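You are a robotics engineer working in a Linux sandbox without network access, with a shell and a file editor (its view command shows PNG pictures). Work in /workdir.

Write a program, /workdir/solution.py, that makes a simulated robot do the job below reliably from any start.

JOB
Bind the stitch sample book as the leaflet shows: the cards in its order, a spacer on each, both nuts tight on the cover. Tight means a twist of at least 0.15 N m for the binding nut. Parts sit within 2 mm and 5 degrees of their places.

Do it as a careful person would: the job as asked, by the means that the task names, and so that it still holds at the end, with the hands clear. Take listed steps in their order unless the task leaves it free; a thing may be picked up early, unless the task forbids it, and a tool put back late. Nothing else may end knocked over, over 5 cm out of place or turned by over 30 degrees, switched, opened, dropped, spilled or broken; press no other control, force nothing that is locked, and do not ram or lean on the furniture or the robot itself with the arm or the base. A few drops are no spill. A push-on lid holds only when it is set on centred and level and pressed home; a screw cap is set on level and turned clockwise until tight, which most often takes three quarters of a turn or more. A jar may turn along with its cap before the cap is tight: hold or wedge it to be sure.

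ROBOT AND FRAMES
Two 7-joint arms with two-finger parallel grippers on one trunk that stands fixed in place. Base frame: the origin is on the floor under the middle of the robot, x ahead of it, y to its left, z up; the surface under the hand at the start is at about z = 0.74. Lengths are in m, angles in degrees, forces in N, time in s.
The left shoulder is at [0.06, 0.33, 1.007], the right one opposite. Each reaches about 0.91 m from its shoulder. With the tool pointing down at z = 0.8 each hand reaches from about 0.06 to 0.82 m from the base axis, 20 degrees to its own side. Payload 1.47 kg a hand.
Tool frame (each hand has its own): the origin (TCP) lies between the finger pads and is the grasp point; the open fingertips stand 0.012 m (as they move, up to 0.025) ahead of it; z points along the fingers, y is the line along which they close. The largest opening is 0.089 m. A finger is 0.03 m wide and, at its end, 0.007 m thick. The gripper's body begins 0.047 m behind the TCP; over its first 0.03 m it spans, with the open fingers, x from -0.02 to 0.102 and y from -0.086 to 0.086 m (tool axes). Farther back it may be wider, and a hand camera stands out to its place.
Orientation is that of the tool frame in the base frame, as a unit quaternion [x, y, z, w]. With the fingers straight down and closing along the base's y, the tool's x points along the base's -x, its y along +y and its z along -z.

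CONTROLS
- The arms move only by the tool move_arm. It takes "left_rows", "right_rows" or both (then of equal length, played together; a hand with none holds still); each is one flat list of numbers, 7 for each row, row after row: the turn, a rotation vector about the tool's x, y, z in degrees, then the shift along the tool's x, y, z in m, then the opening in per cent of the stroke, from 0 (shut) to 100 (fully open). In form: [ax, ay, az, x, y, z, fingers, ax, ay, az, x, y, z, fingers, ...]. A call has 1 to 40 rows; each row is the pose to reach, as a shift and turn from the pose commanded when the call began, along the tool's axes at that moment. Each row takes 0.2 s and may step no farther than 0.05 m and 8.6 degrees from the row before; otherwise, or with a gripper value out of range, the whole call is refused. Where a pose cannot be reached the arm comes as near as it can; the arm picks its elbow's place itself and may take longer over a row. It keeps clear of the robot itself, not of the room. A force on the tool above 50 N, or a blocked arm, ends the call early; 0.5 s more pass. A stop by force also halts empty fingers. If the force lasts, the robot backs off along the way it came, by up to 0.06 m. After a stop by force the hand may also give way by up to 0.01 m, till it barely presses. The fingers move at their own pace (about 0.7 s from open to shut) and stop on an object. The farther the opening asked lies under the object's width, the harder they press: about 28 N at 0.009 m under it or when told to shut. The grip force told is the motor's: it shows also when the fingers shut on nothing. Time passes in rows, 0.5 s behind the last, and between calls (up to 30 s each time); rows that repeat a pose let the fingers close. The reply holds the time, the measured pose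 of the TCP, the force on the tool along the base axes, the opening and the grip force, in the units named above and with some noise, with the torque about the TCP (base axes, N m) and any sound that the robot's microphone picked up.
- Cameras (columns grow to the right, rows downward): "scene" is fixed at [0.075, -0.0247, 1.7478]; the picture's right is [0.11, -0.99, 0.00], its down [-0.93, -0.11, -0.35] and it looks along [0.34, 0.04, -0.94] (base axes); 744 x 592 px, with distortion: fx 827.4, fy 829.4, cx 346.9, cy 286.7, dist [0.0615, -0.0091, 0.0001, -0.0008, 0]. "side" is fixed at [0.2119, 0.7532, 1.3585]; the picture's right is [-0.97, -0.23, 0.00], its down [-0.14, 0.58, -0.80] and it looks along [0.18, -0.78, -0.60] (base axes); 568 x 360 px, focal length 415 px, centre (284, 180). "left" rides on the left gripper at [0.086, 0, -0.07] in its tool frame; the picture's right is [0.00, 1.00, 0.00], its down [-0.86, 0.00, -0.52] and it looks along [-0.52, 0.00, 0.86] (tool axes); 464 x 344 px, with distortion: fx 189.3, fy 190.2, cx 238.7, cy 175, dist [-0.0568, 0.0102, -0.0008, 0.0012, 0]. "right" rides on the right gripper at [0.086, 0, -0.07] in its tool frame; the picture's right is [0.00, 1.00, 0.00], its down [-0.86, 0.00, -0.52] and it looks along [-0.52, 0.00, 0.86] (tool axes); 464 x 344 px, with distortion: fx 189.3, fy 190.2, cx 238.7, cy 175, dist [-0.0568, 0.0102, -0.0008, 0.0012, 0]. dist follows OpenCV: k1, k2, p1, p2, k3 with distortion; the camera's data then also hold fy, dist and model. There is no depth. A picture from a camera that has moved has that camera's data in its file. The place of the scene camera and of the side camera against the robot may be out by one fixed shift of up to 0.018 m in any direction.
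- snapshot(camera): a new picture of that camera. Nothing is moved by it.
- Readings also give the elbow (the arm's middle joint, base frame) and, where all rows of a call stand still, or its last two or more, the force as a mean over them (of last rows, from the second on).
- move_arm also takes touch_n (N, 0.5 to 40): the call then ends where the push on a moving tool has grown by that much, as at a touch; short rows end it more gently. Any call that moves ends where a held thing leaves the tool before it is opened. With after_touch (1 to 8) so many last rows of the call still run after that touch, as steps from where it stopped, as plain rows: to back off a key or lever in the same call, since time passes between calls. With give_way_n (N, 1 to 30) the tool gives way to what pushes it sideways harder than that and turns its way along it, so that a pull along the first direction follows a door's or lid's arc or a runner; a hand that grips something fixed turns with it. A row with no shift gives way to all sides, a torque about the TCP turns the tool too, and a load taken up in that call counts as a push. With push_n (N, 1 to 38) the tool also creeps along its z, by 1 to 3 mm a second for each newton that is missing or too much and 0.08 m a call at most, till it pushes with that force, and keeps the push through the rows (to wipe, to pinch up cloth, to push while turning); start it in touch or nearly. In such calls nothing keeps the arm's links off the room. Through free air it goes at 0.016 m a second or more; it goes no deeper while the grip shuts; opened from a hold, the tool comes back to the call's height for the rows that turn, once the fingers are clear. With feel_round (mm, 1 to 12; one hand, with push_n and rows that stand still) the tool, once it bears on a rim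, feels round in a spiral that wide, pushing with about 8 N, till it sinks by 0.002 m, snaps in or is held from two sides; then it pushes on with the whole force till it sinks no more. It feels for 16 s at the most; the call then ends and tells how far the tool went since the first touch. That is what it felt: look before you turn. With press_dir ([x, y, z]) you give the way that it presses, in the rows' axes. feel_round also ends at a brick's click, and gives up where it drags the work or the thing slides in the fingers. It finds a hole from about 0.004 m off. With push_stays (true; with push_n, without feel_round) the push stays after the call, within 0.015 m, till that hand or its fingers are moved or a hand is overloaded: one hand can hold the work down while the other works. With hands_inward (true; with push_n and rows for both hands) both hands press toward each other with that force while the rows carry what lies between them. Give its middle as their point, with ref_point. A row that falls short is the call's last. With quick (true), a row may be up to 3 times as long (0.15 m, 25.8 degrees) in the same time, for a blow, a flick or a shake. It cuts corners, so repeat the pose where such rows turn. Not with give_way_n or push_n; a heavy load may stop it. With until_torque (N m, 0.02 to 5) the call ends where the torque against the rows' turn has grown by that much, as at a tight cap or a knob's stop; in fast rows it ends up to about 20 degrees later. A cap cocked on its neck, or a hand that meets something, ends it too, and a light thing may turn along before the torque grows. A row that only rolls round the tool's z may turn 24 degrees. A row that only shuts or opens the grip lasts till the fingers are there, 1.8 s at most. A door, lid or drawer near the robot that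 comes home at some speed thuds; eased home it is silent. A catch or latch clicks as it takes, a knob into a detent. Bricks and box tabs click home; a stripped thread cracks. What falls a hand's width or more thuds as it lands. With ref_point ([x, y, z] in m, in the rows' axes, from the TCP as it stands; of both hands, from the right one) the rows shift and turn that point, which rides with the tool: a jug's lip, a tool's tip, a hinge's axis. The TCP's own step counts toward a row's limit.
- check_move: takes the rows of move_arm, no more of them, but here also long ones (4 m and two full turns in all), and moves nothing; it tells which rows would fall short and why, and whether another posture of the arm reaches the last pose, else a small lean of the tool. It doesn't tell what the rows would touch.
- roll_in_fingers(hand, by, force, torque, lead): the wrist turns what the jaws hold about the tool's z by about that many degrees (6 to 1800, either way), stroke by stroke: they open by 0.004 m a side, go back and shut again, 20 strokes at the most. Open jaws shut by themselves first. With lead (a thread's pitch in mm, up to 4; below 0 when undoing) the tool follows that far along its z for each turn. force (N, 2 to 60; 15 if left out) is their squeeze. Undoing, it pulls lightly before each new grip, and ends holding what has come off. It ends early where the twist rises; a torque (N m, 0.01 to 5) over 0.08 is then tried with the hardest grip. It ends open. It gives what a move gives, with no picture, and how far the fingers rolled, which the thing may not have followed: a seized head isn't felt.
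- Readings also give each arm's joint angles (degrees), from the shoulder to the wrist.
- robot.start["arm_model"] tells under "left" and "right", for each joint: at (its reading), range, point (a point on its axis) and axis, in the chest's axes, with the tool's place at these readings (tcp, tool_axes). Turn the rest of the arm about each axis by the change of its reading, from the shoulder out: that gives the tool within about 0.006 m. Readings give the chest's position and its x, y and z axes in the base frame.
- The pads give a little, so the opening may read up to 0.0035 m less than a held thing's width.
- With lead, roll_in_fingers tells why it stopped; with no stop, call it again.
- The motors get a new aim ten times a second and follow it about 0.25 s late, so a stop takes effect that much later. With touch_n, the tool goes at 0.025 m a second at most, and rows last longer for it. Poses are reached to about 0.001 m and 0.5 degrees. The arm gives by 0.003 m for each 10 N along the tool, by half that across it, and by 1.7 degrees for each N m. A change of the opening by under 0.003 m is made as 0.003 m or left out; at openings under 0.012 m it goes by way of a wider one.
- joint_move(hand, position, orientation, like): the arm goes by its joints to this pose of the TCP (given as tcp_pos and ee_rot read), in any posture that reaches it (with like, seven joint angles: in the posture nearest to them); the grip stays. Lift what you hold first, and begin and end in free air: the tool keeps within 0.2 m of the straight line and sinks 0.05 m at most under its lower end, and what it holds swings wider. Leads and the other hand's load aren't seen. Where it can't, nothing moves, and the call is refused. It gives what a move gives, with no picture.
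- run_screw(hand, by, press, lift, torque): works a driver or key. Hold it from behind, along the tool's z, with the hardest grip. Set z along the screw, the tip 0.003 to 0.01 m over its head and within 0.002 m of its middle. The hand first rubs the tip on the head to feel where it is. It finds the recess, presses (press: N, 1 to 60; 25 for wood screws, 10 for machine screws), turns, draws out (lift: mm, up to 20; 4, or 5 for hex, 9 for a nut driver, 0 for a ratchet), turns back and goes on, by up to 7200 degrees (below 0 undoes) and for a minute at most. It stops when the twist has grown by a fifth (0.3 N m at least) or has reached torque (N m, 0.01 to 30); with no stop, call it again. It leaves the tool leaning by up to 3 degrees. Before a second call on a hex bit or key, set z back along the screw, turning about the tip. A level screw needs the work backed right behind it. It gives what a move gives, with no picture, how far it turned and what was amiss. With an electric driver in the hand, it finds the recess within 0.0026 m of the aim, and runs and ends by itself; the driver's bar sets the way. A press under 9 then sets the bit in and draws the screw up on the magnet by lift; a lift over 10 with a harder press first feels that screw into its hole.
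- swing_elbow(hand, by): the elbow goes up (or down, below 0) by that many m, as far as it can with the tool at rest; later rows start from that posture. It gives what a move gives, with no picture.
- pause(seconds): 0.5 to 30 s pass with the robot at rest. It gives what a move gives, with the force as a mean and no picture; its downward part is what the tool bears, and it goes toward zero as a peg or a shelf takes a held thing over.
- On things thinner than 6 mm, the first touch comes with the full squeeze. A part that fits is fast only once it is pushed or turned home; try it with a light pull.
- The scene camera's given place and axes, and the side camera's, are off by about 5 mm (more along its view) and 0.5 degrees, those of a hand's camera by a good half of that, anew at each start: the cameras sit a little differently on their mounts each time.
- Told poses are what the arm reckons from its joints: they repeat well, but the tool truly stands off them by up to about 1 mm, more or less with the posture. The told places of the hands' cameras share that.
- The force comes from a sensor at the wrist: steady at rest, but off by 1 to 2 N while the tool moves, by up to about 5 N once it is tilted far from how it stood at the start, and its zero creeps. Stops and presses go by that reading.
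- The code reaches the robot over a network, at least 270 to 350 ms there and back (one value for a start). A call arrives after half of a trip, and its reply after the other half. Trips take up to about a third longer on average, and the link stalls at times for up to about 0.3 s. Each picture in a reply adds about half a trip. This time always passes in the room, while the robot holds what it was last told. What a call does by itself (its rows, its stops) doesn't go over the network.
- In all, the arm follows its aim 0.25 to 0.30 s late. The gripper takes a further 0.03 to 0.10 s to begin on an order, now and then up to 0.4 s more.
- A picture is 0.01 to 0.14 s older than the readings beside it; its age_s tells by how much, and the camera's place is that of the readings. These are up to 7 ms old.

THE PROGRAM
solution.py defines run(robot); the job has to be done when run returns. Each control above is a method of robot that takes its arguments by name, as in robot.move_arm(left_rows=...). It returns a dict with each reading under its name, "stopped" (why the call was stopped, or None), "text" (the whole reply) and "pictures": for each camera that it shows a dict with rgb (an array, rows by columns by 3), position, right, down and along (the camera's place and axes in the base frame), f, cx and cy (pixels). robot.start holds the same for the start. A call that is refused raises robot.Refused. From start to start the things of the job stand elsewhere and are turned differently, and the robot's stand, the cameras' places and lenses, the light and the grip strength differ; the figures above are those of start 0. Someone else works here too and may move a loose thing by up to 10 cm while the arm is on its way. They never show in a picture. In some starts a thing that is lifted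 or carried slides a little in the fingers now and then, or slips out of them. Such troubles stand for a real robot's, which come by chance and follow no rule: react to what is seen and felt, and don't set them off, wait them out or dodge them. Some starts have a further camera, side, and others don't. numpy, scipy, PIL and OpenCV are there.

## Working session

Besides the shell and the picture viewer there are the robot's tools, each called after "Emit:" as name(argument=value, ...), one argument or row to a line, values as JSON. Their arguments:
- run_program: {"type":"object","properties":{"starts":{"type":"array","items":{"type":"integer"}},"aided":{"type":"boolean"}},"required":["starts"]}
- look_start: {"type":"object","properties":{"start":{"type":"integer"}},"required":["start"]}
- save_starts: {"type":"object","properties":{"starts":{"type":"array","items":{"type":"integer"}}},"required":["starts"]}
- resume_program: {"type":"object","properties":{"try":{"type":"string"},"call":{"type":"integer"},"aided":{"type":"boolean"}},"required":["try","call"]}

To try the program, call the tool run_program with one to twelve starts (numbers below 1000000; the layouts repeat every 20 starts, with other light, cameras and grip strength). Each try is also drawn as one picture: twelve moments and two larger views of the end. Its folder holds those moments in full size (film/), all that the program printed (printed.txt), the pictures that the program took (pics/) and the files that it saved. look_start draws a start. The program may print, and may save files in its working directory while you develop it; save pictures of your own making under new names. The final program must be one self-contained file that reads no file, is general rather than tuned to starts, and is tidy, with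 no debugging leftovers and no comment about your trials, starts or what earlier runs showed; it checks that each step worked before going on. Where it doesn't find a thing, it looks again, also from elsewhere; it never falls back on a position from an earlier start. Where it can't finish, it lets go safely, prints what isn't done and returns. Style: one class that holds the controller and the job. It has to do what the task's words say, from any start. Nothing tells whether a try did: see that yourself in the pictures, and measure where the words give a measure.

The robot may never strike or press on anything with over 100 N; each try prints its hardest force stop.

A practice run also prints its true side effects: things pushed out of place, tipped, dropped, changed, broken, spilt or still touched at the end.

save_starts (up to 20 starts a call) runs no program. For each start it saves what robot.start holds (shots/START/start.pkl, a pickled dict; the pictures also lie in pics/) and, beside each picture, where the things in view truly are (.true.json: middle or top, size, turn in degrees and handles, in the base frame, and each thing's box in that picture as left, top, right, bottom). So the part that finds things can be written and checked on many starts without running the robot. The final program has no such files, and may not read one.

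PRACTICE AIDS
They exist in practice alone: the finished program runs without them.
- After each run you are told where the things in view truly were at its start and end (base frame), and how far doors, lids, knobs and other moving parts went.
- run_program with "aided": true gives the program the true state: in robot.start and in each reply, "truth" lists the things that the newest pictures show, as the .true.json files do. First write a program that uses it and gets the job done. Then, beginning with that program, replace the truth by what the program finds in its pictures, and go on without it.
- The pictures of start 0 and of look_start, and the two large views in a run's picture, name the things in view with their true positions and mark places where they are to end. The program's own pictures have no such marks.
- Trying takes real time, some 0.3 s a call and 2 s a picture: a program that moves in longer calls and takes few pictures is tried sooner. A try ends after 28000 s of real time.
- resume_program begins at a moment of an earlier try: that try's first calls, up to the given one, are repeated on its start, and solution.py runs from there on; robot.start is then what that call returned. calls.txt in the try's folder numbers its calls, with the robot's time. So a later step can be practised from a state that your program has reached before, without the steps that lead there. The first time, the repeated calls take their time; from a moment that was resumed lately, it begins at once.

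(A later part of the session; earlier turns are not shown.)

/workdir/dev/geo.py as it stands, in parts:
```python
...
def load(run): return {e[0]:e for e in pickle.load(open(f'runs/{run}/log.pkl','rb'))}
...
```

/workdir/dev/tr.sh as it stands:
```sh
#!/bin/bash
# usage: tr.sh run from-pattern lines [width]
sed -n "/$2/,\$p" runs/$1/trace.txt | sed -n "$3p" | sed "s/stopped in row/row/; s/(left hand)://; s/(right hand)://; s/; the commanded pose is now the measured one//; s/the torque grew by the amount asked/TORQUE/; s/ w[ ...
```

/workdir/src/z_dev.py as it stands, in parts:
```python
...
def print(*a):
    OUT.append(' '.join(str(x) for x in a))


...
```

Emit:
run_program(
  starts=[1,4,6,7,9,10,11,12,16,18],
  aided=true,
)

```text
start 1: the program ran to its end; ended at 499 s after 277 calls; force stops 0; side effects: none; picture: runs/012_start1/film.png
truly, at the start (base frame, m): sample card middle [0.348, -0.325, 0.758], turned -90.0 degrees; spacer strip middle [0.38, 0.07, 0.756], turned 0.0 degrees; sample card middle [0.548, 0.245, 0.758], turned -90.0 degrees; spacer strip middle [0.38, 0.015, 0.756], turned 0.0 degrees; sample card middle [0.548, -0.325, 0.758], turned -90.0 degrees; spacer strip middle [0.38, -0.04, 0.756], turned 0.0 degrees; sample card middle [0.348, 0.245, 0.758], turned -90.0 degrees; spacer strip middle [0.38, -0.095, 0.756], turned 0.0 degrees; sample card middle [0.448, 0.245, 0.758], turned -90.0 degrees; spacer strip middle [0.38, -0.15, 0.756], turned 0.0 degrees; front cover middle [0.448, -0.325, 0.756], turned -90.0 degrees; binding nut middle [0.627, 0.071, 0.746], turned 130.0 degrees; binding nut middle [0.541, -0.205, 0.752], turned 87.0 degrees; book parts board middle [0.448, -0.04, 0.747], turned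 -90.0 degrees; back cover middle [0.523, -0.04, 0.768], turned -90.0 degrees; sample book leaflet middle [0.769, 0.064, 0.873], turned -88.0 degrees
truly, at the end (base frame, m): sample card middle [0.523, -0.039, 0.753], turned -90.0 degrees; spacer strip middle [0.543, -0.04, 0.76], turned -90.0 degrees; sample card middle [0.523, -0.039, 0.759], turned -90.0 degrees; spacer strip middle [0.421, -0.008, 0.749], turned -24.0 degrees; sample card middle [0.517, -0.1, 0.778], turned -91.0 degrees; spacer strip middle [0.472, -0.042, 0.753], turned -81.0 degrees; sample card middle [0.401, 0.151, 0.757], turned -89.0 degrees; spacer strip middle [0.41, -0.08, 0.752], turned 16.0 degrees; sample card middle [0.448, 0.245, 0.758], turned -90.0 degrees; spacer strip middle [0.543, -0.039, 0.754], turned -90.0 degrees; front cover middle [0.457, -0.288, 0.756], turned -89.0 degrees; binding nut middle [0.627, 0.071, 0.746], turned 130.0 degrees; binding nut middle [0.542, -0.17, 0.752], turned 83.0 degrees; teal stitched napkin middle [0.636, 0.552, 0.741], its own corners [[0.768, 0.431, 0.741], [0.759, 0.675, 0.742], [0.512, 0.668, 0.741], [0.521, 0.425, 0.743]], 100% lying open
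EXP skip a nut could not be picked up
wall 769.9152262210846 epoch 1798135297.4305272

start 4: the program ran to its end; ended at 173 s after 82 calls; force stops 0; side effects: none; picture: runs/012_start4/film.png
truly, at the start (base frame, m): sample card middle [0.298, -0.375, 0.758], turned -90.0 degrees; spacer strip middle [0.33, 0.02, 0.756], turned 0.0 degrees; sample card middle [0.498, 0.195, 0.758], turned -90.0 degrees; spacer strip middle [0.33, -0.035, 0.756], turned 0.0 degrees; sample card middle [0.498, -0.375, 0.758], turned -90.0 degrees; spacer strip middle [0.33, -0.09, 0.756], turned 0.0 degrees; sample card middle [0.298, 0.195, 0.758], turned -90.0 degrees; spacer strip middle [0.33, -0.145, 0.756], turned 0.0 degrees; sample card middle [0.398, 0.195, 0.758], turned -90.0 degrees; spacer strip middle [0.33, -0.2, 0.756], turned 0.0 degrees; front cover middle [0.398, -0.375, 0.756], turned -90.0 degrees; binding nut middle [0.566, 0.14, 0.747], turned -35.0 degrees; binding nut middle [0.33, -0.27, 0.752], turned 144.0 degrees; book parts board middle [0.398, -0.09, 0.747], turned -90.0 degrees; back cover middle [0.473, -0.09, 0.768], turned -90.0 degrees; sample book leaflet middle [0.716, -0.14, 0.873], turned -80.0 degrees
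truly, at the end (base frame, m): sample card middle [0.476, -0.09, 0.753], turned -90.0 degrees; spacer strip middle [0.332, 0.02, 0.756], turned 0.0 degrees; sample card middle [0.499, 0.196, 0.758], turned -90.0 degrees; spacer strip middle [0.333, -0.035, 0.756], turned 0.0 degrees; sample card middle [0.502, -0.374, 0.758], turned -90.0 degrees; spacer strip middle [0.333, -0.09, 0.756], turned 0.0 degrees; sample card middle [0.3, 0.195, 0.758], turned -90.0 degrees; spacer strip middle [0.333, -0.145, 0.756], turned 0.0 degrees; sample card middle [0.4, 0.195, 0.758], turned -90.0 degrees; spacer strip middle [0.4, -0.152, 0.759], turned 40.0 degrees; front cover middle [0.402, -0.375, 0.756], turned -90.0 degrees; binding nut middle [0.567, 0.14, 0.747], turned -35.0 degrees; binding nut middle [0.437, -0.165, 0.756], turned 103.0 degrees; back cover middle [0.476, -0.09, 0.768], turned -90.0 degrees; book parts board middle [0.401, -0.09, 0.747], turned -90.0 degrees; sample book leaflet middle [0.716, -0.14, 0.873], turned -80.0 degrees
Traceback (most recent call last):
  File "solution.py", line 1405, in run
    make(Spy(robot)).run()
    ~~~~~~~~~~~~~~~~~~~~^^
  File "solution.py", line 1488, in <lambda>
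    return SimpleNamespace(run=lambda: experiment(robot))
                                       ~~~~~~~~~~^^^^^^^
  File "solution.py", line 1454, in experiment
    place = b.arm.aim @ b.held.grip
                        ^^^^^^^^^^^
AttributeError: 'NoneType' object has no attribute 'grip'

wall 345.2137508392334 epoch 1798135201.7773345

start 6: the program ran to its end; ended at 162 s after 75 calls; force stops 0; side effects: none; picture: runs/012_start6/film.png
truly, at the start (base frame, m): sample card middle [0.348, -0.425, 0.758], turned -90.0 degrees; spacer strip middle [0.38, -0.03, 0.756], turned 0.0 degrees; sample card middle [0.548, 0.145, 0.758], turned -90.0 degrees; spacer strip middle [0.38, -0.085, 0.756], turned 0.0 degrees; sample card middle [0.548, -0.425, 0.758], turned -90.0 degrees; spacer strip middle [0.38, -0.14, 0.756], turned 0.0 degrees; sample card middle [0.348, 0.145, 0.758], turned -90.0 degrees; spacer strip middle [0.38, -0.195, 0.756], turned 0.0 degrees; sample card middle [0.448, 0.145, 0.758], turned -90.0 degrees; spacer strip middle [0.38, -0.25, 0.756], turned 0.0 degrees; front cover middle [0.448, -0.425, 0.756], turned -90.0 degrees; binding nut middle [0.614, -0.168, 0.749], turned 149.0 degrees; binding nut middle [0.591, -0.265, 0.752], turned 125.0 degrees; book parts board middle [0.448, -0.14, 0.747], turned -90.0 degrees; back cover middle [0.523, -0.14, 0.768], turned -90.0 degrees; sample book leaflet middle [0.765, -0.169, 0.873], turned -82.0 degrees
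truly, at the end (base frame, m): sample card middle [0.524, -0.14, 0.753], turned -90.0 degrees; spacer strip middle [0.38, -0.03, 0.756], turned 0.0 degrees; sample card middle [0.548, 0.145, 0.758], turned -90.0 degrees; spacer strip middle [0.38, -0.085, 0.756], turned 0.0 degrees; sample card middle [0.548, -0.425, 0.758], turned -90.0 degrees; spacer strip middle [0.38, -0.14, 0.756], turned 0.0 degrees; sample card middle [0.348, 0.145, 0.758], turned -90.0 degrees; spacer strip middle [0.38, -0.195, 0.756], turned 0.0 degrees; sample card middle [0.448, 0.145, 0.758], turned -90.0 degrees; spacer strip middle [0.488, -0.168, 0.755], turned 66.0 degrees; front cover middle [0.448, -0.425, 0.756], turned -90.0 degrees; binding nut middle [0.614, -0.168, 0.749], turned 149.0 degrees; binding nut middle [0.523, -0.187, 0.762], turned 38.0 degrees; back cover middle [0.524, -0.14, 0.768], turned -90.0 degrees; book parts board middle [0.448, -0.14, 0.747], turned -90.0 degrees; sample book leaflet middle [0.765, -0.169, 0.873], turned -82.0 degrees
Traceback (most recent call last):
  File "solution.py", line 1405, in run
    make(Spy(robot)).run()
    ~~~~~~~~~~~~~~~~~~~~^^
  File "solution.py", line 1488, in <lambda>
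    return SimpleNamespace(run=lambda: experiment(robot))
                                       ~~~~~~~~~~^^^^^^^
  File "solution.py", line 1454, in experiment
    place = b.arm.aim @ b.held.grip
                        ^^^^^^^^^^^
AttributeError: 'NoneType' object has no attribute 'grip'

wall 293.22309732437134 epoch 1798135251.023557

start 7: the program ran to its end; ended at 195 s after 91 calls; force stops 0; side effects: none; picture: runs/012_start7/film.png
truly, at the start (base frame, m): sample card middle [0.398, -0.325, 0.758], turned -90.0 degrees; spacer strip middle [0.43, 0.07, 0.756], turned 0.0 degrees; sample card middle [0.598, 0.245, 0.758], turned -90.0 degrees; spacer strip middle [0.43, 0.015, 0.756], turned 0.0 degrees; sample card middle [0.598, -0.325, 0.758], turned -90.0 degrees; spacer strip middle [0.43, -0.04, 0.756], turned 0.0 degrees; sample card middle [0.398, 0.245, 0.758], turned -90.0 degrees; spacer strip middle [0.43, -0.095, 0.756], turned 0.0 degrees; sample card middle [0.498, 0.245, 0.758], turned -90.0 degrees; spacer strip middle [0.43, -0.15, 0.756], turned 0.0 degrees; front cover middle [0.498, -0.325, 0.756], turned -90.0 degrees; binding nut middle [0.638, 0.103, 0.752], turned 37.0 degrees; binding nut middle [0.646, -0.213, 0.752], turned 67.0 degrees; book parts board middle [0.498, -0.04, 0.747], turned -90.0 degrees; back cover middle [0.573, -0.04, 0.768], turned -90.0 degrees
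truly, at the end (base frame, m): sample card middle [0.574, -0.039, 0.753], turned -90.0 degrees; spacer strip middle [0.43, 0.07, 0.756], turned 0.0 degrees; sample card middle [0.598, 0.245, 0.758], turned -90.0 degrees; spacer strip middle [0.43, 0.015, 0.756], turned 0.0 degrees; sample card middle [0.598, -0.325, 0.758], turned -90.0 degrees; spacer strip middle [0.43, -0.04, 0.756], turned 0.0 degrees; sample card middle [0.398, 0.245, 0.758], turned -90.0 degrees; spacer strip middle [0.43, -0.095, 0.756], turned 0.0 degrees; sample card middle [0.498, 0.245, 0.758], turned -90.0 degrees; spacer strip middle [0.544, -0.065, 0.756], turned -74.0 degrees; front cover middle [0.498, -0.325, 0.756], turned -90.0 degrees; binding nut middle [0.593, -0.089, 0.794], turned 20.0 degrees; binding nut middle [0.646, -0.213, 0.752], turned 67.0 degrees; back cover middle [0.573, -0.039, 0.768], turned -90.0 degrees; book parts board middle [0.498, -0.04, 0.747], turned -90.0 degrees; sample book leaflet middle [0.82, -0.121, 0.873], turned -92.0 degrees
Traceback (most recent call last):
  File "solution.py", line 1405, in run
    make(Spy(robot)).run()
    ~~~~~~~~~~~~~~~~~~~~^^
  File "solution.py", line 1488, in <lambda>
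    return SimpleNamespace(run=lambda: experiment(robot))
                                       ~~~~~~~~~~^^^^^^^
  File "solution.py", line 1454, in experiment
    place = b.arm.aim @ b.held.grip
                        ^^^^^^^^^^^
AttributeError: 'NoneType' object has no attribute 'grip'

wall 364.8254346847534 epoch 1798135203.9023178

start 9: the program ran to its end; ended at 252 s after 120 calls; force stops 0; side effects: none; picture: runs/012_start9/film.png
truly, at the start (base frame, m): sample card middle [0.398, -0.325, 0.758], turned -90.0 degrees; spacer strip middle [0.43, 0.07, 0.756], turned 0.0 degrees; sample card middle [0.598, 0.245, 0.758], turned -90.0 degrees; spacer strip middle [0.43, 0.015, 0.756], turned 0.0 degrees; sample card middle [0.598, -0.325, 0.758], turned -90.0 degrees; spacer strip middle [0.43, -0.04, 0.756], turned 0.0 degrees; sample card middle [0.398, 0.245, 0.758], turned -90.0 degrees; spacer strip middle [0.43, -0.095, 0.756], turned 0.0 degrees; sample card middle [0.498, 0.245, 0.758], turned -90.0 degrees; spacer strip middle [0.43, -0.15, 0.756], turned 0.0 degrees; front cover middle [0.498, -0.325, 0.756], turned -90.0 degrees; binding nut middle [0.664, 0.172, 0.749], turned 110.0 degrees; binding nut middle [0.56, -0.174, 0.752], turned -80.0 degrees; book parts board middle [0.498, -0.04, 0.747], turned -90.0 degrees; back cover middle [0.573, -0.04, 0.768], turned -90.0 degrees
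truly, at the end (base frame, m): sample card middle [0.542, -0.121, 0.757], turned -95.0 degrees; spacer strip middle [0.43, 0.07, 0.756], turned 0.0 degrees; sample card middle [0.598, 0.245, 0.758], turned -90.0 degrees; spacer strip middle [0.43, 0.015, 0.756], turned 0.0 degrees; sample card middle [0.598, -0.325, 0.758], turned -90.0 degrees; spacer strip middle [0.429, -0.041, 0.756], turned 1.0 degrees; sample card middle [0.398, 0.245, 0.758], turned -90.0 degrees; spacer strip middle [0.43, -0.096, 0.756], turned 6.0 degrees; sample card middle [0.498, 0.245, 0.758], turned -90.0 degrees; spacer strip middle [0.438, -0.136, 0.747], turned -1.0 degrees; front cover middle [0.498, -0.325, 0.756], turned -90.0 degrees; binding nut middle [0.664, 0.172, 0.749], turned 110.0 degrees; binding nut middle [0.563, -0.174, 0.752], turned -75.0 degrees; back cover middle [0.573, -0.04, 0.768], turned -90.0 degrees; book parts board middle [0.498, -0.04, 0.747], turned -90.0 degrees; sample book leaflet middle [0.793, -0.065, 0.873], turned -89.0 degrees
                         ~~~~~~~~~~^^^^^^^
  File "solution.py", line 1427, in experiment
    b.lay(*((SPACER, None) if k % 2 else (CARD, order.pop(0))))
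    ~~~~~^^^^^^^^^^^^^^^^^^^^^^^^^^^^^^^^^^^^^^^^^^^^^^^^^^^^^^
  File "solution.py", line 1144, in lay
    self.fetch(shape, colour, self.plan_flat)
    ~~~~~~~~~~^^^^^^^^^^^^^^^^^^^^^^^^^^^^^^^
  File "solution.py", line 998, in fetch
    raise RuntimeError(f'a {shape.name} could not be picked up')
RuntimeError: a card could not be picked up

wall 408.6481008529663 epoch 1798135294.45431

start 10: the program ran to its end; ended at 281 s after 144 calls; force stops 0; side effects: none; picture: runs/012_start10/film.png
truly, at the start (base frame, m): sample card middle [0.348, -0.275, 0.758], turned -90.0 degrees; spacer strip middle [0.38, 0.12, 0.756], turned 0.0 degrees; sample card middle [0.548, 0.295, 0.758], turned -90.0 degrees; spacer strip middle [0.38, 0.065, 0.756], turned 0.0 degrees; sample card middle [0.548, -0.275, 0.758], turned -90.0 degrees; spacer strip middle [0.38, 0.01, 0.756], turned 0.0 degrees; sample card middle [0.348, 0.295, 0.758], turned -90.0 degrees; spacer strip middle [0.38, -0.045, 0.756], turned 0.0 degrees; sample card middle [0.448, 0.295, 0.758], turned -90.0 degrees; spacer strip middle [0.38, -0.1, 0.756], turned 0.0 degrees; front cover middle [0.448, -0.275, 0.756], turned -90.0 degrees; binding nut middle [0.619, 0.073, 0.747], turned 120.0 degrees; binding nut middle [0.587, -0.142, 0.752], turned 41.0 degrees; book parts board middle [0.448, 0.01, 0.747], turned -90.0 degrees; back cover middle [0.523, 0.01, 0.768], turned -90.0 degrees
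truly, at the end (base frame, m): sample card middle [0.524, 0.01, 0.753], turned -90.0 degrees; spacer strip middle [0.411, 0.094, 0.752], turned -14.0 degrees; sample card middle [0.524, 0.011, 0.759], turned -90.0 degrees; spacer strip middle [0.38, 0.065, 0.756], turned 0.0 degrees; sample card middle [0.528, -0.149, 0.76], turned -87.0 degrees; spacer strip middle [0.38, 0.01, 0.756], turned 0.0 degrees; sample card middle [0.348, 0.295, 0.758], turned -90.0 degrees; spacer strip middle [0.544, 0.01, 0.76], turned 89.0 degrees; sample card middle [0.448, 0.295, 0.758], turned -90.0 degrees; spacer strip middle [0.544, 0.01, 0.754], turned 90.0 degrees; front cover middle [0.448, -0.275, 0.756], turned -90.0 degrees; binding nut middle [0.619, 0.073, 0.747], turned 120.0 degrees; binding nut middle [0.539, -0.124, 0.752], turned 36.0 degrees; back cover middle [0.524, 0.011, 0.768], turned -90.0 degrees; book parts board middle [0.448, 0.01, 0.747], turned -90.0 degrees; sample book leaflet middle [0.77, -0.048, 0.873], turned -87.0 degrees
Traceback (most recent call last):
  File "solution.py", line 1405, in run
    make(Spy(robot)).run()
    ~~~~~~~~~~~~~~~~~~~~^^
  File "solution.py", line 1488, in <lambda>
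    return SimpleNamespace(run=lambda: experiment(robot))
                                       ~~~~~~~~~~^^^^^^^
  File "solution.py", line 1454, in experiment
    place = b.arm.aim @ b.held.grip
                        ^^^^^^^^^^^
AttributeError: 'NoneType' object has no attribute 'grip'

wall 461.75360918045044 epoch 1798135248.0744147

start 11: the program ran to its end; ended at 258 s after 127 calls; force stops 0; side effects: none; picture: runs/012_start11/film.png
truly, at the start (base frame, m): sample card middle [0.348, -0.325, 0.758], turned -90.0 degrees; spacer strip middle [0.38, 0.07, 0.756], turned 0.0 degrees; sample card middle [0.548, 0.245, 0.758], turned -90.0 degrees; spacer strip middle [0.38, 0.015, 0.756], turned 0.0 degrees; sample card middle [0.548, -0.325, 0.758], turned -90.0 degrees; spacer strip middle [0.38, -0.04, 0.756], turned 0.0 degrees; sample card middle [0.348, 0.245, 0.758], turned -90.0 degrees; spacer strip middle [0.38, -0.095, 0.756], turned 0.0 degrees; sample card middle [0.448, 0.245, 0.758], turned -90.0 degrees; spacer strip middle [0.38, -0.15, 0.756], turned 0.0 degrees; front cover middle [0.448, -0.325, 0.756], turned -90.0 degrees; binding nut middle [0.622, 0.147, 0.746], turned 120.0 degrees; binding nut middle [0.591, -0.217, 0.752], turned 46.0 degrees; book parts board middle [0.448, -0.04, 0.747], turned -90.0 degrees; back cover middle [0.523, -0.04, 0.768], turned -90.0 degrees
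truly, at the end (base frame, m): sample card middle [0.523, -0.039, 0.753], turned -90.0 degrees; spacer strip middle [0.38, 0.07, 0.756], turned 0.0 degrees; sample card middle [0.56, 0.092, 0.754], turned -73.0 degrees; spacer strip middle [0.38, 0.015, 0.756], turned 0.0 degrees; sample card middle [0.548, -0.325, 0.758], turned -90.0 degrees; spacer strip middle [0.38, -0.04, 0.756], turned 0.0 degrees; sample card middle [0.348, 0.245, 0.758], turned -90.0 degrees; spacer strip middle [0.38, -0.095, 0.756], turned 0.0 degrees; sample card middle [0.448, 0.245, 0.758], turned -90.0 degrees; spacer strip middle [0.543, -0.039, 0.754], turned -90.0 degrees; front cover middle [0.448, -0.325, 0.756], turned -90.0 degrees; binding nut middle [0.622, 0.147, 0.746], turned 120.0 degrees; binding nut middle [0.591, -0.217, 0.752], turned 46.0 degrees; back cover middle [0.523, -0.039, 0.768], turned -90.0 degrees; book parts board middle [0.448, -0.04, 0.747], turned -90.0 degrees; sample book leaflet middle [0.749, -0.098, 0.873], turned -89.0 degrees
                         ~~~~~~~~~~^^^^^^^
  File "solution.py", line 1427, in experiment
    b.lay(*((SPACER, None) if k % 2 else (CARD, order.pop(0))))
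    ~~~~~^^^^^^^^^^^^^^^^^^^^^^^^^^^^^^^^^^^^^^^^^^^^^^^^^^^^^^
  File "solution.py", line 1144, in lay
    self.fetch(shape, colour, self.plan_flat)
    ~~~~~~~~~~^^^^^^^^^^^^^^^^^^^^^^^^^^^^^^^
  File "solution.py", line 998, in fetch
    raise RuntimeError(f'a {shape.name} could not be picked up')
RuntimeError: a card could not be picked up

wall 475.9770483970642 epoch 1798135202.2081344

start 12: the program ran to its end; ended at 185 s after 94 calls; force stops 0; side effects: none; picture: runs/012_start12/film.png
truly, at the start (base frame, m): sample card middle [0.398, -0.275, 0.758], turned -90.0 degrees; spacer strip middle [0.43, 0.12, 0.756], turned 0.0 degrees; sample card middle [0.598, 0.295, 0.758], turned -90.0 degrees; spacer strip middle [0.43, 0.065, 0.756], turned 0.0 degrees; sample card middle [0.598, -0.275, 0.758], turned -90.0 degrees; spacer strip middle [0.43, 0.01, 0.756], turned 0.0 degrees; sample card middle [0.398, 0.295, 0.758], turned -90.0 degrees; spacer strip middle [0.43, -0.045, 0.756], turned 0.0 degrees; sample card middle [0.498, 0.295, 0.758], turned -90.0 degrees; spacer strip middle [0.43, -0.1, 0.756], turned 0.0 degrees; front cover middle [0.498, -0.275, 0.756], turned -90.0 degrees; binding nut middle [0.652, 0.027, 0.752], turned -78.0 degrees; binding nut middle [0.641, -0.159, 0.752], turned 105.0 degrees; book parts board middle [0.498, 0.01, 0.747], turned -90.0 degrees; back cover middle [0.573, 0.01, 0.768], turned -90.0 degrees; sample book leaflet middle [0.796, 0.077, 0.873], turned -87.0 degrees
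truly, at the end (base frame, m): sample card middle [0.573, 0.01, 0.753], turned -90.0 degrees; spacer strip middle [0.43, 0.12, 0.756], turned 0.0 degrees; sample card middle [0.572, 0.011, 0.777], turned -90.0 degrees; spacer strip middle [0.43, 0.065, 0.756], turned 0.0 degrees; sample card middle [0.598, -0.275, 0.758], turned -90.0 degrees; spacer strip middle [0.43, 0.01, 0.756], turned 0.0 degrees; sample card middle [0.398, 0.295, 0.758], turned -90.0 degrees; spacer strip middle [0.43, -0.045, 0.756], turned 0.0 degrees; sample card middle [0.498, 0.295, 0.758], turned -90.0 degrees; spacer strip middle [0.442, -0.082, 0.747], turned 3.0 degrees; front cover middle [0.498, -0.275, 0.756], turned -90.0 degrees; binding nut middle [0.652, 0.027, 0.752], turned -78.0 degrees; binding nut middle [0.621, -0.147, 0.752], turned 131.0 degrees; back cover middle [0.573, 0.01, 0.768], turned -90.0 degrees; book parts board middle [0.498, 0.01, 0.747], turned -90.0 degrees; sample book leaflet middle [0.796, 0.077, 0.873], turned -87.0 degrees
Traceback (most recent call last):
  File "solution.py", line 1405, in run
    make(Spy(robot)).run()
    ~~~~~~~~~~~~~~~~~~~~^^
  File "solution.py", line 1488, in <lambda>
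    return SimpleNamespace(run=lambda: experiment(robot))
                                       ~~~~~~~~~~^^^^^^^
  File "solution.py", line 1454, in experiment
    place = b.arm.aim @ b.held.grip
                        ^^^^^^^^^^^
AttributeError: 'NoneType' object has no attribute 'grip'

wall 330.47107672691345 epoch 1798135246.1037867

start 16: the program ran to its end; ended at 251 s after 119 calls; force stops 0; side effects: none; picture: runs/012_start16/film.png
truly, at the start (base frame, m): sample card middle [0.348, -0.375, 0.758], turned -90.0 degrees; spacer strip middle [0.38, 0.02, 0.756], turned 0.0 degrees; sample card middle [0.548, 0.195, 0.758], turned -90.0 degrees; spacer strip middle [0.38, -0.035, 0.756], turned 0.0 degrees; sample card middle [0.548, -0.375, 0.758], turned -90.0 degrees; spacer strip middle [0.38, -0.09, 0.756], turned 0.0 degrees; sample card middle [0.348, 0.195, 0.758], turned -90.0 degrees; spacer strip middle [0.38, -0.145, 0.756], turned 0.0 degrees; sample card middle [0.448, 0.195, 0.758], turned -90.0 degrees; spacer strip middle [0.38, -0.2, 0.756], turned 0.0 degrees; front cover middle [0.448, -0.375, 0.756], turned -90.0 degrees; binding nut middle [0.592, -0.075, 0.752], turned -163.0 degrees; binding nut middle [0.483, -0.234, 0.752], turned -107.0 degrees; book parts board middle [0.448, -0.09, 0.747], turned -90.0 degrees; back cover middle [0.523, -0.09, 0.768], turned -90.0 degrees; sample book leaflet middle [0.771, -0.101, 0.873], turned -100.0 degrees
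truly, at the end (base frame, m): sample card middle [0.523, -0.089, 0.753], turned -90.0 degrees; spacer strip middle [0.543, -0.09, 0.763], turned -90.0 degrees; sample card middle [0.518, 0.004, 0.757], turned -98.0 degrees; spacer strip middle [0.38, -0.035, 0.756], turned 0.0 degrees; sample card middle [0.548, -0.375, 0.758], turned -90.0 degrees; spacer strip middle [0.38, -0.09, 0.756], turned 0.0 degrees; sample card middle [0.348, 0.195, 0.758], turned -90.0 degrees; spacer strip middle [0.38, -0.145, 0.756], turned 0.0 degrees; sample card middle [0.448, 0.195, 0.758], turned -90.0 degrees; spacer strip middle [0.406, -0.182, 0.747], turned -13.0 degrees; front cover middle [0.448, -0.375, 0.756], turned -90.0 degrees; binding nut middle [0.592, -0.075, 0.752], turned -163.0 degrees; binding nut middle [0.518, -0.229, 0.752], turned -97.0 degrees; back cover middle [0.523, -0.089, 0.768], turned -90.0 degrees; book parts board middle [0.448, -0.09, 0.747], turned -90.0 degrees; sample book leaflet middle [0.771, -0.101, 0.873], turned -100.0 degrees
Traceback (most recent call last):
  File "solution.py", line 1405, in run
    make(Spy(robot)).run()
    ~~~~~~~~~~~~~~~~~~~~^^
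  File "solution.py", line 1488, in <lambda>
    return SimpleNamespace(run=lambda: experiment(robot))
                                       ~~~~~~~~~~^^^^^^^
  File "solution.py", line 1454, in experiment
    place = b.arm.aim @ b.held.grip
                        ^^^^^^^^^^^
AttributeError: 'NoneType' object has no attribute 'grip'

wall 410.24300384521484 epoch 1798135249.5242836

start 18: the program ran to its end; ended at 210 s after 101 calls; force stops 0; side effects: none; picture: runs/012_start18/film.png
truly, at the start (base frame, m): sample card middle [0.448, -0.275, 0.758], turned -90.0 degrees; spacer strip middle [0.48, 0.12, 0.756], turned 0.0 degrees; sample card middle [0.648, 0.295, 0.758], turned -90.0 degrees; spacer strip middle [0.48, 0.065, 0.756], turned 0.0 degrees; sample card middle [0.648, -0.275, 0.758], turned -90.0 degrees; spacer strip middle [0.48, 0.01, 0.756], turned 0.0 degrees; sample card middle [0.448, 0.295, 0.758], turned -90.0 degrees; spacer strip middle [0.48, -0.045, 0.756], turned 0.0 degrees; sample card middle [0.548, 0.295, 0.758], turned -90.0 degrees; spacer strip middle [0.48, -0.1, 0.756], turned 0.0 degrees; front cover middle [0.548, -0.275, 0.756], turned -90.0 degrees; binding nut middle [0.714, 0.033, 0.75], turned -117.0 degrees; binding nut middle [0.679, -0.161, 0.752], turned -21.0 degrees; book parts board middle [0.548, 0.01, 0.747], turned -90.0 degrees; back cover middle [0.623, 0.01, 0.768], turned -90.0 degrees
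truly, at the end (base frame, m): sample card middle [0.624, 0.011, 0.753], turned -90.0 degrees; spacer strip middle [0.48, 0.12, 0.756], turned 0.0 degrees; sample card middle [0.612, 0.009, 0.761], turned -91.0 degrees; spacer strip middle [0.48, 0.065, 0.756], turned 0.0 degrees; sample card middle [0.648, -0.275, 0.758], turned -90.0 degrees; spacer strip middle [0.48, 0.01, 0.756], turned 0.0 degrees; sample card middle [0.448, 0.295, 0.758], turned -90.0 degrees; spacer strip middle [0.48, -0.045, 0.756], turned 0.0 degrees; sample card middle [0.548, 0.295, 0.758], turned -90.0 degrees; spacer strip middle [0.592, -0.017, 0.757], turned -69.0 degrees; front cover middle [0.548, -0.275, 0.756], turned -90.0 degrees; binding nut middle [0.714, 0.033, 0.75], turned -117.0 degrees; binding nut middle [0.657, -0.138, 0.752], turned -35.0 degrees; back cover middle [0.624, 0.011, 0.768], turned -90.0 degrees; book parts board middle [0.548, 0.01, 0.747], turned -90.0 degrees; sample book leaflet middle [0.869, 0.005, 0.873], turned -85.0 degrees
Traceback (most recent call last):
  File "solution.py", line 1405, in run
    make(Spy(robot)).run()
    ~~~~~~~~~~~~~~~~~~~~^^
  File "solution.py", line 1488, in <lambda>
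    return SimpleNamespace(run=lambda: experiment(robot))
                                       ~~~~~~~~~~^^^^^^^
  File "solution.py", line 1454, in experiment
    place = b.arm.aim @ b.held.grip
                        ^^^^^^^^^^^
AttributeError: 'NoneType' object has no attribute 'grip'

wall 397.59051609039307 epoch 1798135202.5661676
```

```bash
cd /workdir && grep -h "DROPPED" runs/012*/trace.txt; for s in 4 9 11; do echo == $s; grep -n "held thing\|INJECT\|ASTRAY\|^seated\|calibrated" runs/012_start$s/trace.txt | cut -c1-200; done; grep -h "^seated" runs/012*/trace.txt
```

```text
DROPPED spacer carry ([0.424, -0.005, 0.752], -28.0, 38)
DROPPED nut carry ([0.542, -0.17, 0.752], 83.0, 0)
DROPPED card carry ([0.518, -0.1, 0.778], -92.0, 34)
DROPPED spacer carry ([0.41, -0.08, 0.752], 16.0, 4)
DROPPED front cover carry ([0.457, -0.288, 0.756], -89.0, 7)
DROPPED spacer carry ([0.472, -0.042, 0.753], -81.0, 3)
DROPPED card carry ([0.401, 0.151, 0.757], -89.0, 16)
DROPPED spacer carry ([0.411, 0.094, 0.752], -14.0, 4)
DROPPED nut carry ([0.54, -0.124, 0.752], 35.0, 0)
DROPPED card carry ([0.528, -0.149, 0.76], -87.0, 8)
DROPPED spacer carry ([0.442, -0.082, 0.747], 3.0, 0)
DROPPED nut carry ([0.621, -0.147, 0.752], 131.0, 0)
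DROPPED spacer carry ([0.406, -0.182, 0.747], -13.0, 0)
DROPPED nut carry ([0.518, -0.229, 0.752], -97.0, 0)
DROPPED card carry ([0.518, 0.004, 0.756], -98.0, 5)
DROPPED spacer carry ([0.592, -0.017, 0.755], -69.0, 13)
DROPPED nut carry ([0.657, -0.138, 0.752], -35.0, 0)
DROPPED spacer carry ([0.397, -0.152, 0.759], 40.0, 0)
DROPPED spacer carry ([0.488, -0.168, 0.755], 66.0, 11)
DROPPED spacer carry ([0.544, -0.065, 0.756], -74.0, 16)
== 4
16:calibrated right -3.2519293 0.9084 [471.9 -89.3 747.5 | 0.00 0.00 89.90] 0.9114 [471.9 -89.3 749.3 | 0.00 0.00 89.89] [-2.3 0.6 -3.5 | -0.40 0.05 0.12]
27:calibrated left 3.259591 0.8796 [473.0 -90.7 748.9 | -0.00 -0.00 -90.20] 0.8819 [473.0 -90.7 750.3 | -0.00 -0.00 -90.21] [2.5 -0.6 -2.4 | 0.03 0.15 0.01]
49:seated card 0.97 [-0.1 0.1 1.0 | 0.42 -0.15 -0.03] 0.001305
57:INJECTED drop at row 5 of 14
58:   #46 t117 w236 r n14 (0.4295 -0.126 0.8371) y60 j14 e[-0.2 -0.3 0.3 | 0.17 -0.24 0.16] F(0.3 -0.1 -0.2) Tz0.00 g25.3/0   the held thing left the tool 
== 9
17:calibrated right -2.910398 0.9537 [572.7 -39.1 751.8 | 0.00 0.00 89.81] 0.9545 [572.7 -39.1 750.2 | 0.00 0.00 89.82] [0.3 -0.6 4.7 | -0.21 -0.04 0.08]
28:calibrated left 3.2865028 0.8772 [573.4 -40.3 746.9 | 0.00 0.00 -89.90] 0.878 [573.4 -40.3 749.8 | 0.00 0.00 -89.91] [0.3 -1.7 -8.2 | 0.07 0.04 -0.04]
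39:   #33 t95 w162 r n12 (0.5115 -0.1273 0.8364) y-90 j77 e[-0.9 -1.6 0.4 | -0.08 0.16 0.11] F(0.3 -0.2 -0.1) Tz-0.01 g49.2/0   stopped in row 7 (right hand): the held thing left the tool 
66:   #57 t140 w241 r n7 (0.5318 -0.0882 0.8365) y-91 j82 e[-0.2 -0.2 0.3 | 0.08 0.21 -0.16] F(0 0 0.4) Tz0.00 g49.6/0   stopped in row 3 (right hand): the held thing left the tool 
79:   #68 t161 w272 r n2 (0.5228 -0.1197 0.7785) y87 j-90 e[0.2 0.0 -2.1 | -0.19 0.19 0.19] F(0.2 0 2.1) Tz0.01 g50.4/1   stopped in row 2 (right hand): the held thing left the tool 
88:   #76 t175 w295 r n7 (0.5298 -0.1183 0.8362) y84 j-82 e[0.2 -0.4 0.6 | 0.32 0.14 -0.09] F(0.1 -0.1 -0.6) Tz0.00 g48.0/0   stopped in row 6 (right hand): the held thing left the tool 
== 11
17:calibrated right -3.055092 0.8747 [523.4 -39.5 747.3 | 0.00 0.00 90.16] 0.8785 [523.4 -39.5 750.1 | 0.00 0.00 90.18] [1.3 3.9 -3.0 | -0.77 0.04 -0.10]
28:calibrated left 3.5626245 0.872 [522.8 -40.2 749.8 | 0.00 0.00 -89.78] 0.8714 [522.8 -40.2 749.3 | 0.00 0.00 -89.80] [-2.2 0.4 0.5 | -0.28 0.05 0.09]
51:seated card 0.97 [-0.5 -0.1 0.8 | 0.56 0.29 0.15] 0.001286
71:seated spacer 0.83 [-0.3 0.3 1.4 | -0.00 -0.11 0.10] 0.00152
81:   #65 t158 w318 l n11 (0.5212 0.0399 0.8362) y-90 j58 e[-1.3 -0.4 0.0 | -0.13 -0.30 0.04] F(-0.3 -0.5 -0.4) Tz0.00 g49.3/0   stopped in row 6 (left hand): the held thing left the tool 
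seated card 0.96 [0.0 0.8 0.4 | 0.45 0.60 -0.15] 0.001048
seated spacer 0.91 [0.1 -0.2 1.6 | -0.00 0.08 -0.28] 0.001663
seated card 0.73 [-0.8 -0.0 0.3 | 2.32 0.03 0.07] 0.001129
seated spacer 0.9 [0.2 -0.3 1.2 | 0.00 0.04 -0.33] 0.001194
seated card 0.95 [0.1 -0.2 0.6 | 0.91 -0.46 -0.03] 0.001306
seated spacer 0.84 [0.3 0.2 2.0 | 0.00 -0.12 -0.20] 0.002078
seated card 0.88 [-0.4 0.9 0.4 | 0.85 0.52 -0.01] 0.001167
seated card 0.97 [-0.5 -0.1 0.8 | 0.56 0.29 0.15] 0.001286
seated spacer 0.83 [-0.3 0.3 1.4 | -0.00 -0.11 0.10] 0.00152
seated card 0.94 [-0.0 -0.3 0.7 | 0.70 -0.25 -0.05] 0.001211
seated card 0.94 [-0.4 0.3 0.9 | 0.31 0.22 0.20] 0.001188
seated card 0.97 [0.2 0.7 0.7 | 0.98 0.11 0.02] 0.00109
seated card 0.97 [-0.1 0.1 1.0 | 0.42 -0.15 -0.03] 0.001305
seated card 0.97 [0.3 0.2 0.1 | 0.91 -0.35 0.05] 0.0006832
seated card 0.96 [-0.4 0.8 0.1 | -0.12 0.53 0.14] 0.0005265
```

```bash
cd /workdir && dev/tr.sh 012_start4 'STAGE ready' '1,22' 170; python3 - <<'E'
import pickle
L=pickle.load(open('runs/012_start4/log.pkl','rb'))
for e in L:
    print(e[0],[ (t['name'][:4],t['centre'][:2]) for t in e[2].get('truth',[]) if t['name'] in('back cover','book parts board')], end=' ')
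E
```

```text
STAGE ready 70.5 142 23
 #24 t75 l n16 (0.3197 0.3897 1.01) y-90 j93 e[0.3 0.3 0.2 | 0.00 0.16 0.08] F(0.2 -0.1 0.1) Tz0.00 g0.0/22 
 #25 t77 r n7 (0.2956 -0.3711 0.8372) y90 j-48 e[0.1 0.0 0.1 | 0.01 -0.07 0.10] F(-0.2 -0.1 -0.1) Tz0.00 g75.5/0 
 #26 PIC 7 right
inspect card [295.6 -371.2 754.2 | 0.07 0.05 -90.06] ((1 [297.6 -373.8 758.5 | -0.00 -0.16 -90.10] 0.1411))
 #27 t80 r n5 (0.298 -0.3735 0.7942) y90 j-48 e[0.2 0.4 -0.1 | 0.10 0.10 0.06] F(0 0 -0.1) Tz0.00 g75.5/0 
 #28 t82 r n6 (0.2981 -0.3736 0.7739) y90 j-48 e[0.2 0.5 0.2 | 0.10 0.10 0.06] F(0 0.2 -0.2) Tz0.00 g75.5/0 t4 
 #29 t83 r n2 (0.2981 -0.3737 0.774) y90 j-48 e[0.1 0.5 0.1 | 0.10 0.10 0.06] F(-0.1 0.3 -0.3) Tz0.00 g56.0/15 
 #30 t86 r n7 (0.2973 -0.3735 0.8373) y90 j-48 e[0.2 -0.4 -0.0 | -0.16 -0.00 -0.03] F(0.3 0.3 -0.6) Tz0.00 g56.0/15 
 #31 t89 r n12 (0.4602 -0.0894 0.8252) y90 j-14 e[-0.2 -0.2 -0.4 | -0.18 -0.18 -0.09] F(0 0.1 -0.2) Tz0.00 g56.0/15 
 #32 PIC 8 right
held card 0.9 [-0.0 0.1 0.9 | 0.55 0.01 -0.14] [459.8 -89.5 810.6 | 0.44 -0.71 -90.15]
jig 0.91 [-0.0 0.1 0.0 | 0.00 0.00 0.01]
 #33 t92 r n7 (0.4724 -0.089 0.8132) y90 j-15 e[0.2 -0.1 -0.3 | -0.33 -0.09 -0.03] F(0.2 0.2 -0.1) Tz0.00 g56.0/15 
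 #34 t94 r n6 (0.4724 -0.089 0.8029) y90 j-15 e[0.1 -0.1 -0.5 | -0.26 -0.07 -0.02] F(-0.1 -0.2 0) Tz0.01 g56.0/15 t3 
 #35 PIC 9 right
held card 0.93 [-0.1 0.1 -0.3 | -0.19 0.08 -0.02] [472.0 -89.0 788.0 | 0.10 -0.11 -90.10]
 #36 t98 r n16 (0.4726 -0.0889 0.772) y90 j-14 e[0.2 0.1 -0.8 | -0.26 -0.07 -0.02] F(0.5 -0.1 0.7) Tz0.00 g56.0/15 t3 
 #37 t100 r n2 (0.4722 -0.0891 0.7717) y90 j-14 e[0.0 -0.3 -0.5 | -0.26 -0.07 -0.02] F(0.2 0.1 -0.2) Tz0.00 g68.0/0 
 #38 t102 r n7 (0.4726 -0.0895 0.8377) y90 j-16 e[-0.4 0.2 -0.4 | -0.21 -0.06 -0.02] F(-0.1 0.1 -0.2) Tz0.00 g68.0/0 
 #39 PIC 10 right
seated card 0.97 [-0.1 0.1 1.0 | 0.42 -0.15 -0.03] 0.001305
0 [('back', [0.473, -0.09])] 1 [('back', [0.473, -0.09]), ('book', [0.398, -0.09])] 2 [('back', [0.473, -0.09]), ('book', [0.398, -0.09])] 3 [('back', [0.473, -0.09]), ('book', [0.398, -0.09])] 4 [('back', [0.473, -0.09]), ('book', [0.398, -0.09])] 5 [('back', [0.473, -0.09]), ('book', [0.398, -0.09])] 6 [('back', [0.473, -0.09]), ('book', [0.398, -0.09])] 7 [('book', [0.398, -0.09]), ('back', [0.473, -0.09])] 8 [('back', [0.473, -0.09]), ('book', [0.398, -0.09])] 9 [('back', [0.473, -0.09]), ('book', [0.398, -0.09])] 10 [('back', [0.473, -0.09]), ('book', [0.398, -0.09])] 11 [('book', [0.398, -0.09]), ('back', [0.473, -0.09])] 12 [('back', [0.473, -0.09]), ('book', [0.398, -0.09])] 13 [('back', [0.473, -0.09]), ('book', [0.398, -0.09])] 14 [('book', [0.398, -0.09]), ('back', [0.473, -0.09])] 15 [('book', [0.398, -0.09]), ('back', [0.473, -0.09])] 16 [('book', [0.398, -0.09]), ('back', [0.473, -0.09])] 17 [('book', [0.398, -0.09]), ('back', [0.473, -0.09])] 18 [('book', [0.398, -0.09]), ('back', [0.473, -0.09])] 19 [('book', [0.398, -0.09]), ('back', [0.473, -0.09])] 20 [('book', [0.398, -0.09]), ('back', [0.473, -0.09])] 21 [('book',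 [0.398, -0.09]), ('back', [0.473, -0.09])] 22 [('book', [0.398, -0.09]), ('back', [0.473, -0.09])] 23 [('book', [0.398, -0.09]), ('back', [0.473, -0.09])] 24 [('book', [0.398, -0.09]), ('back', [0.473, -0.09])] 
```

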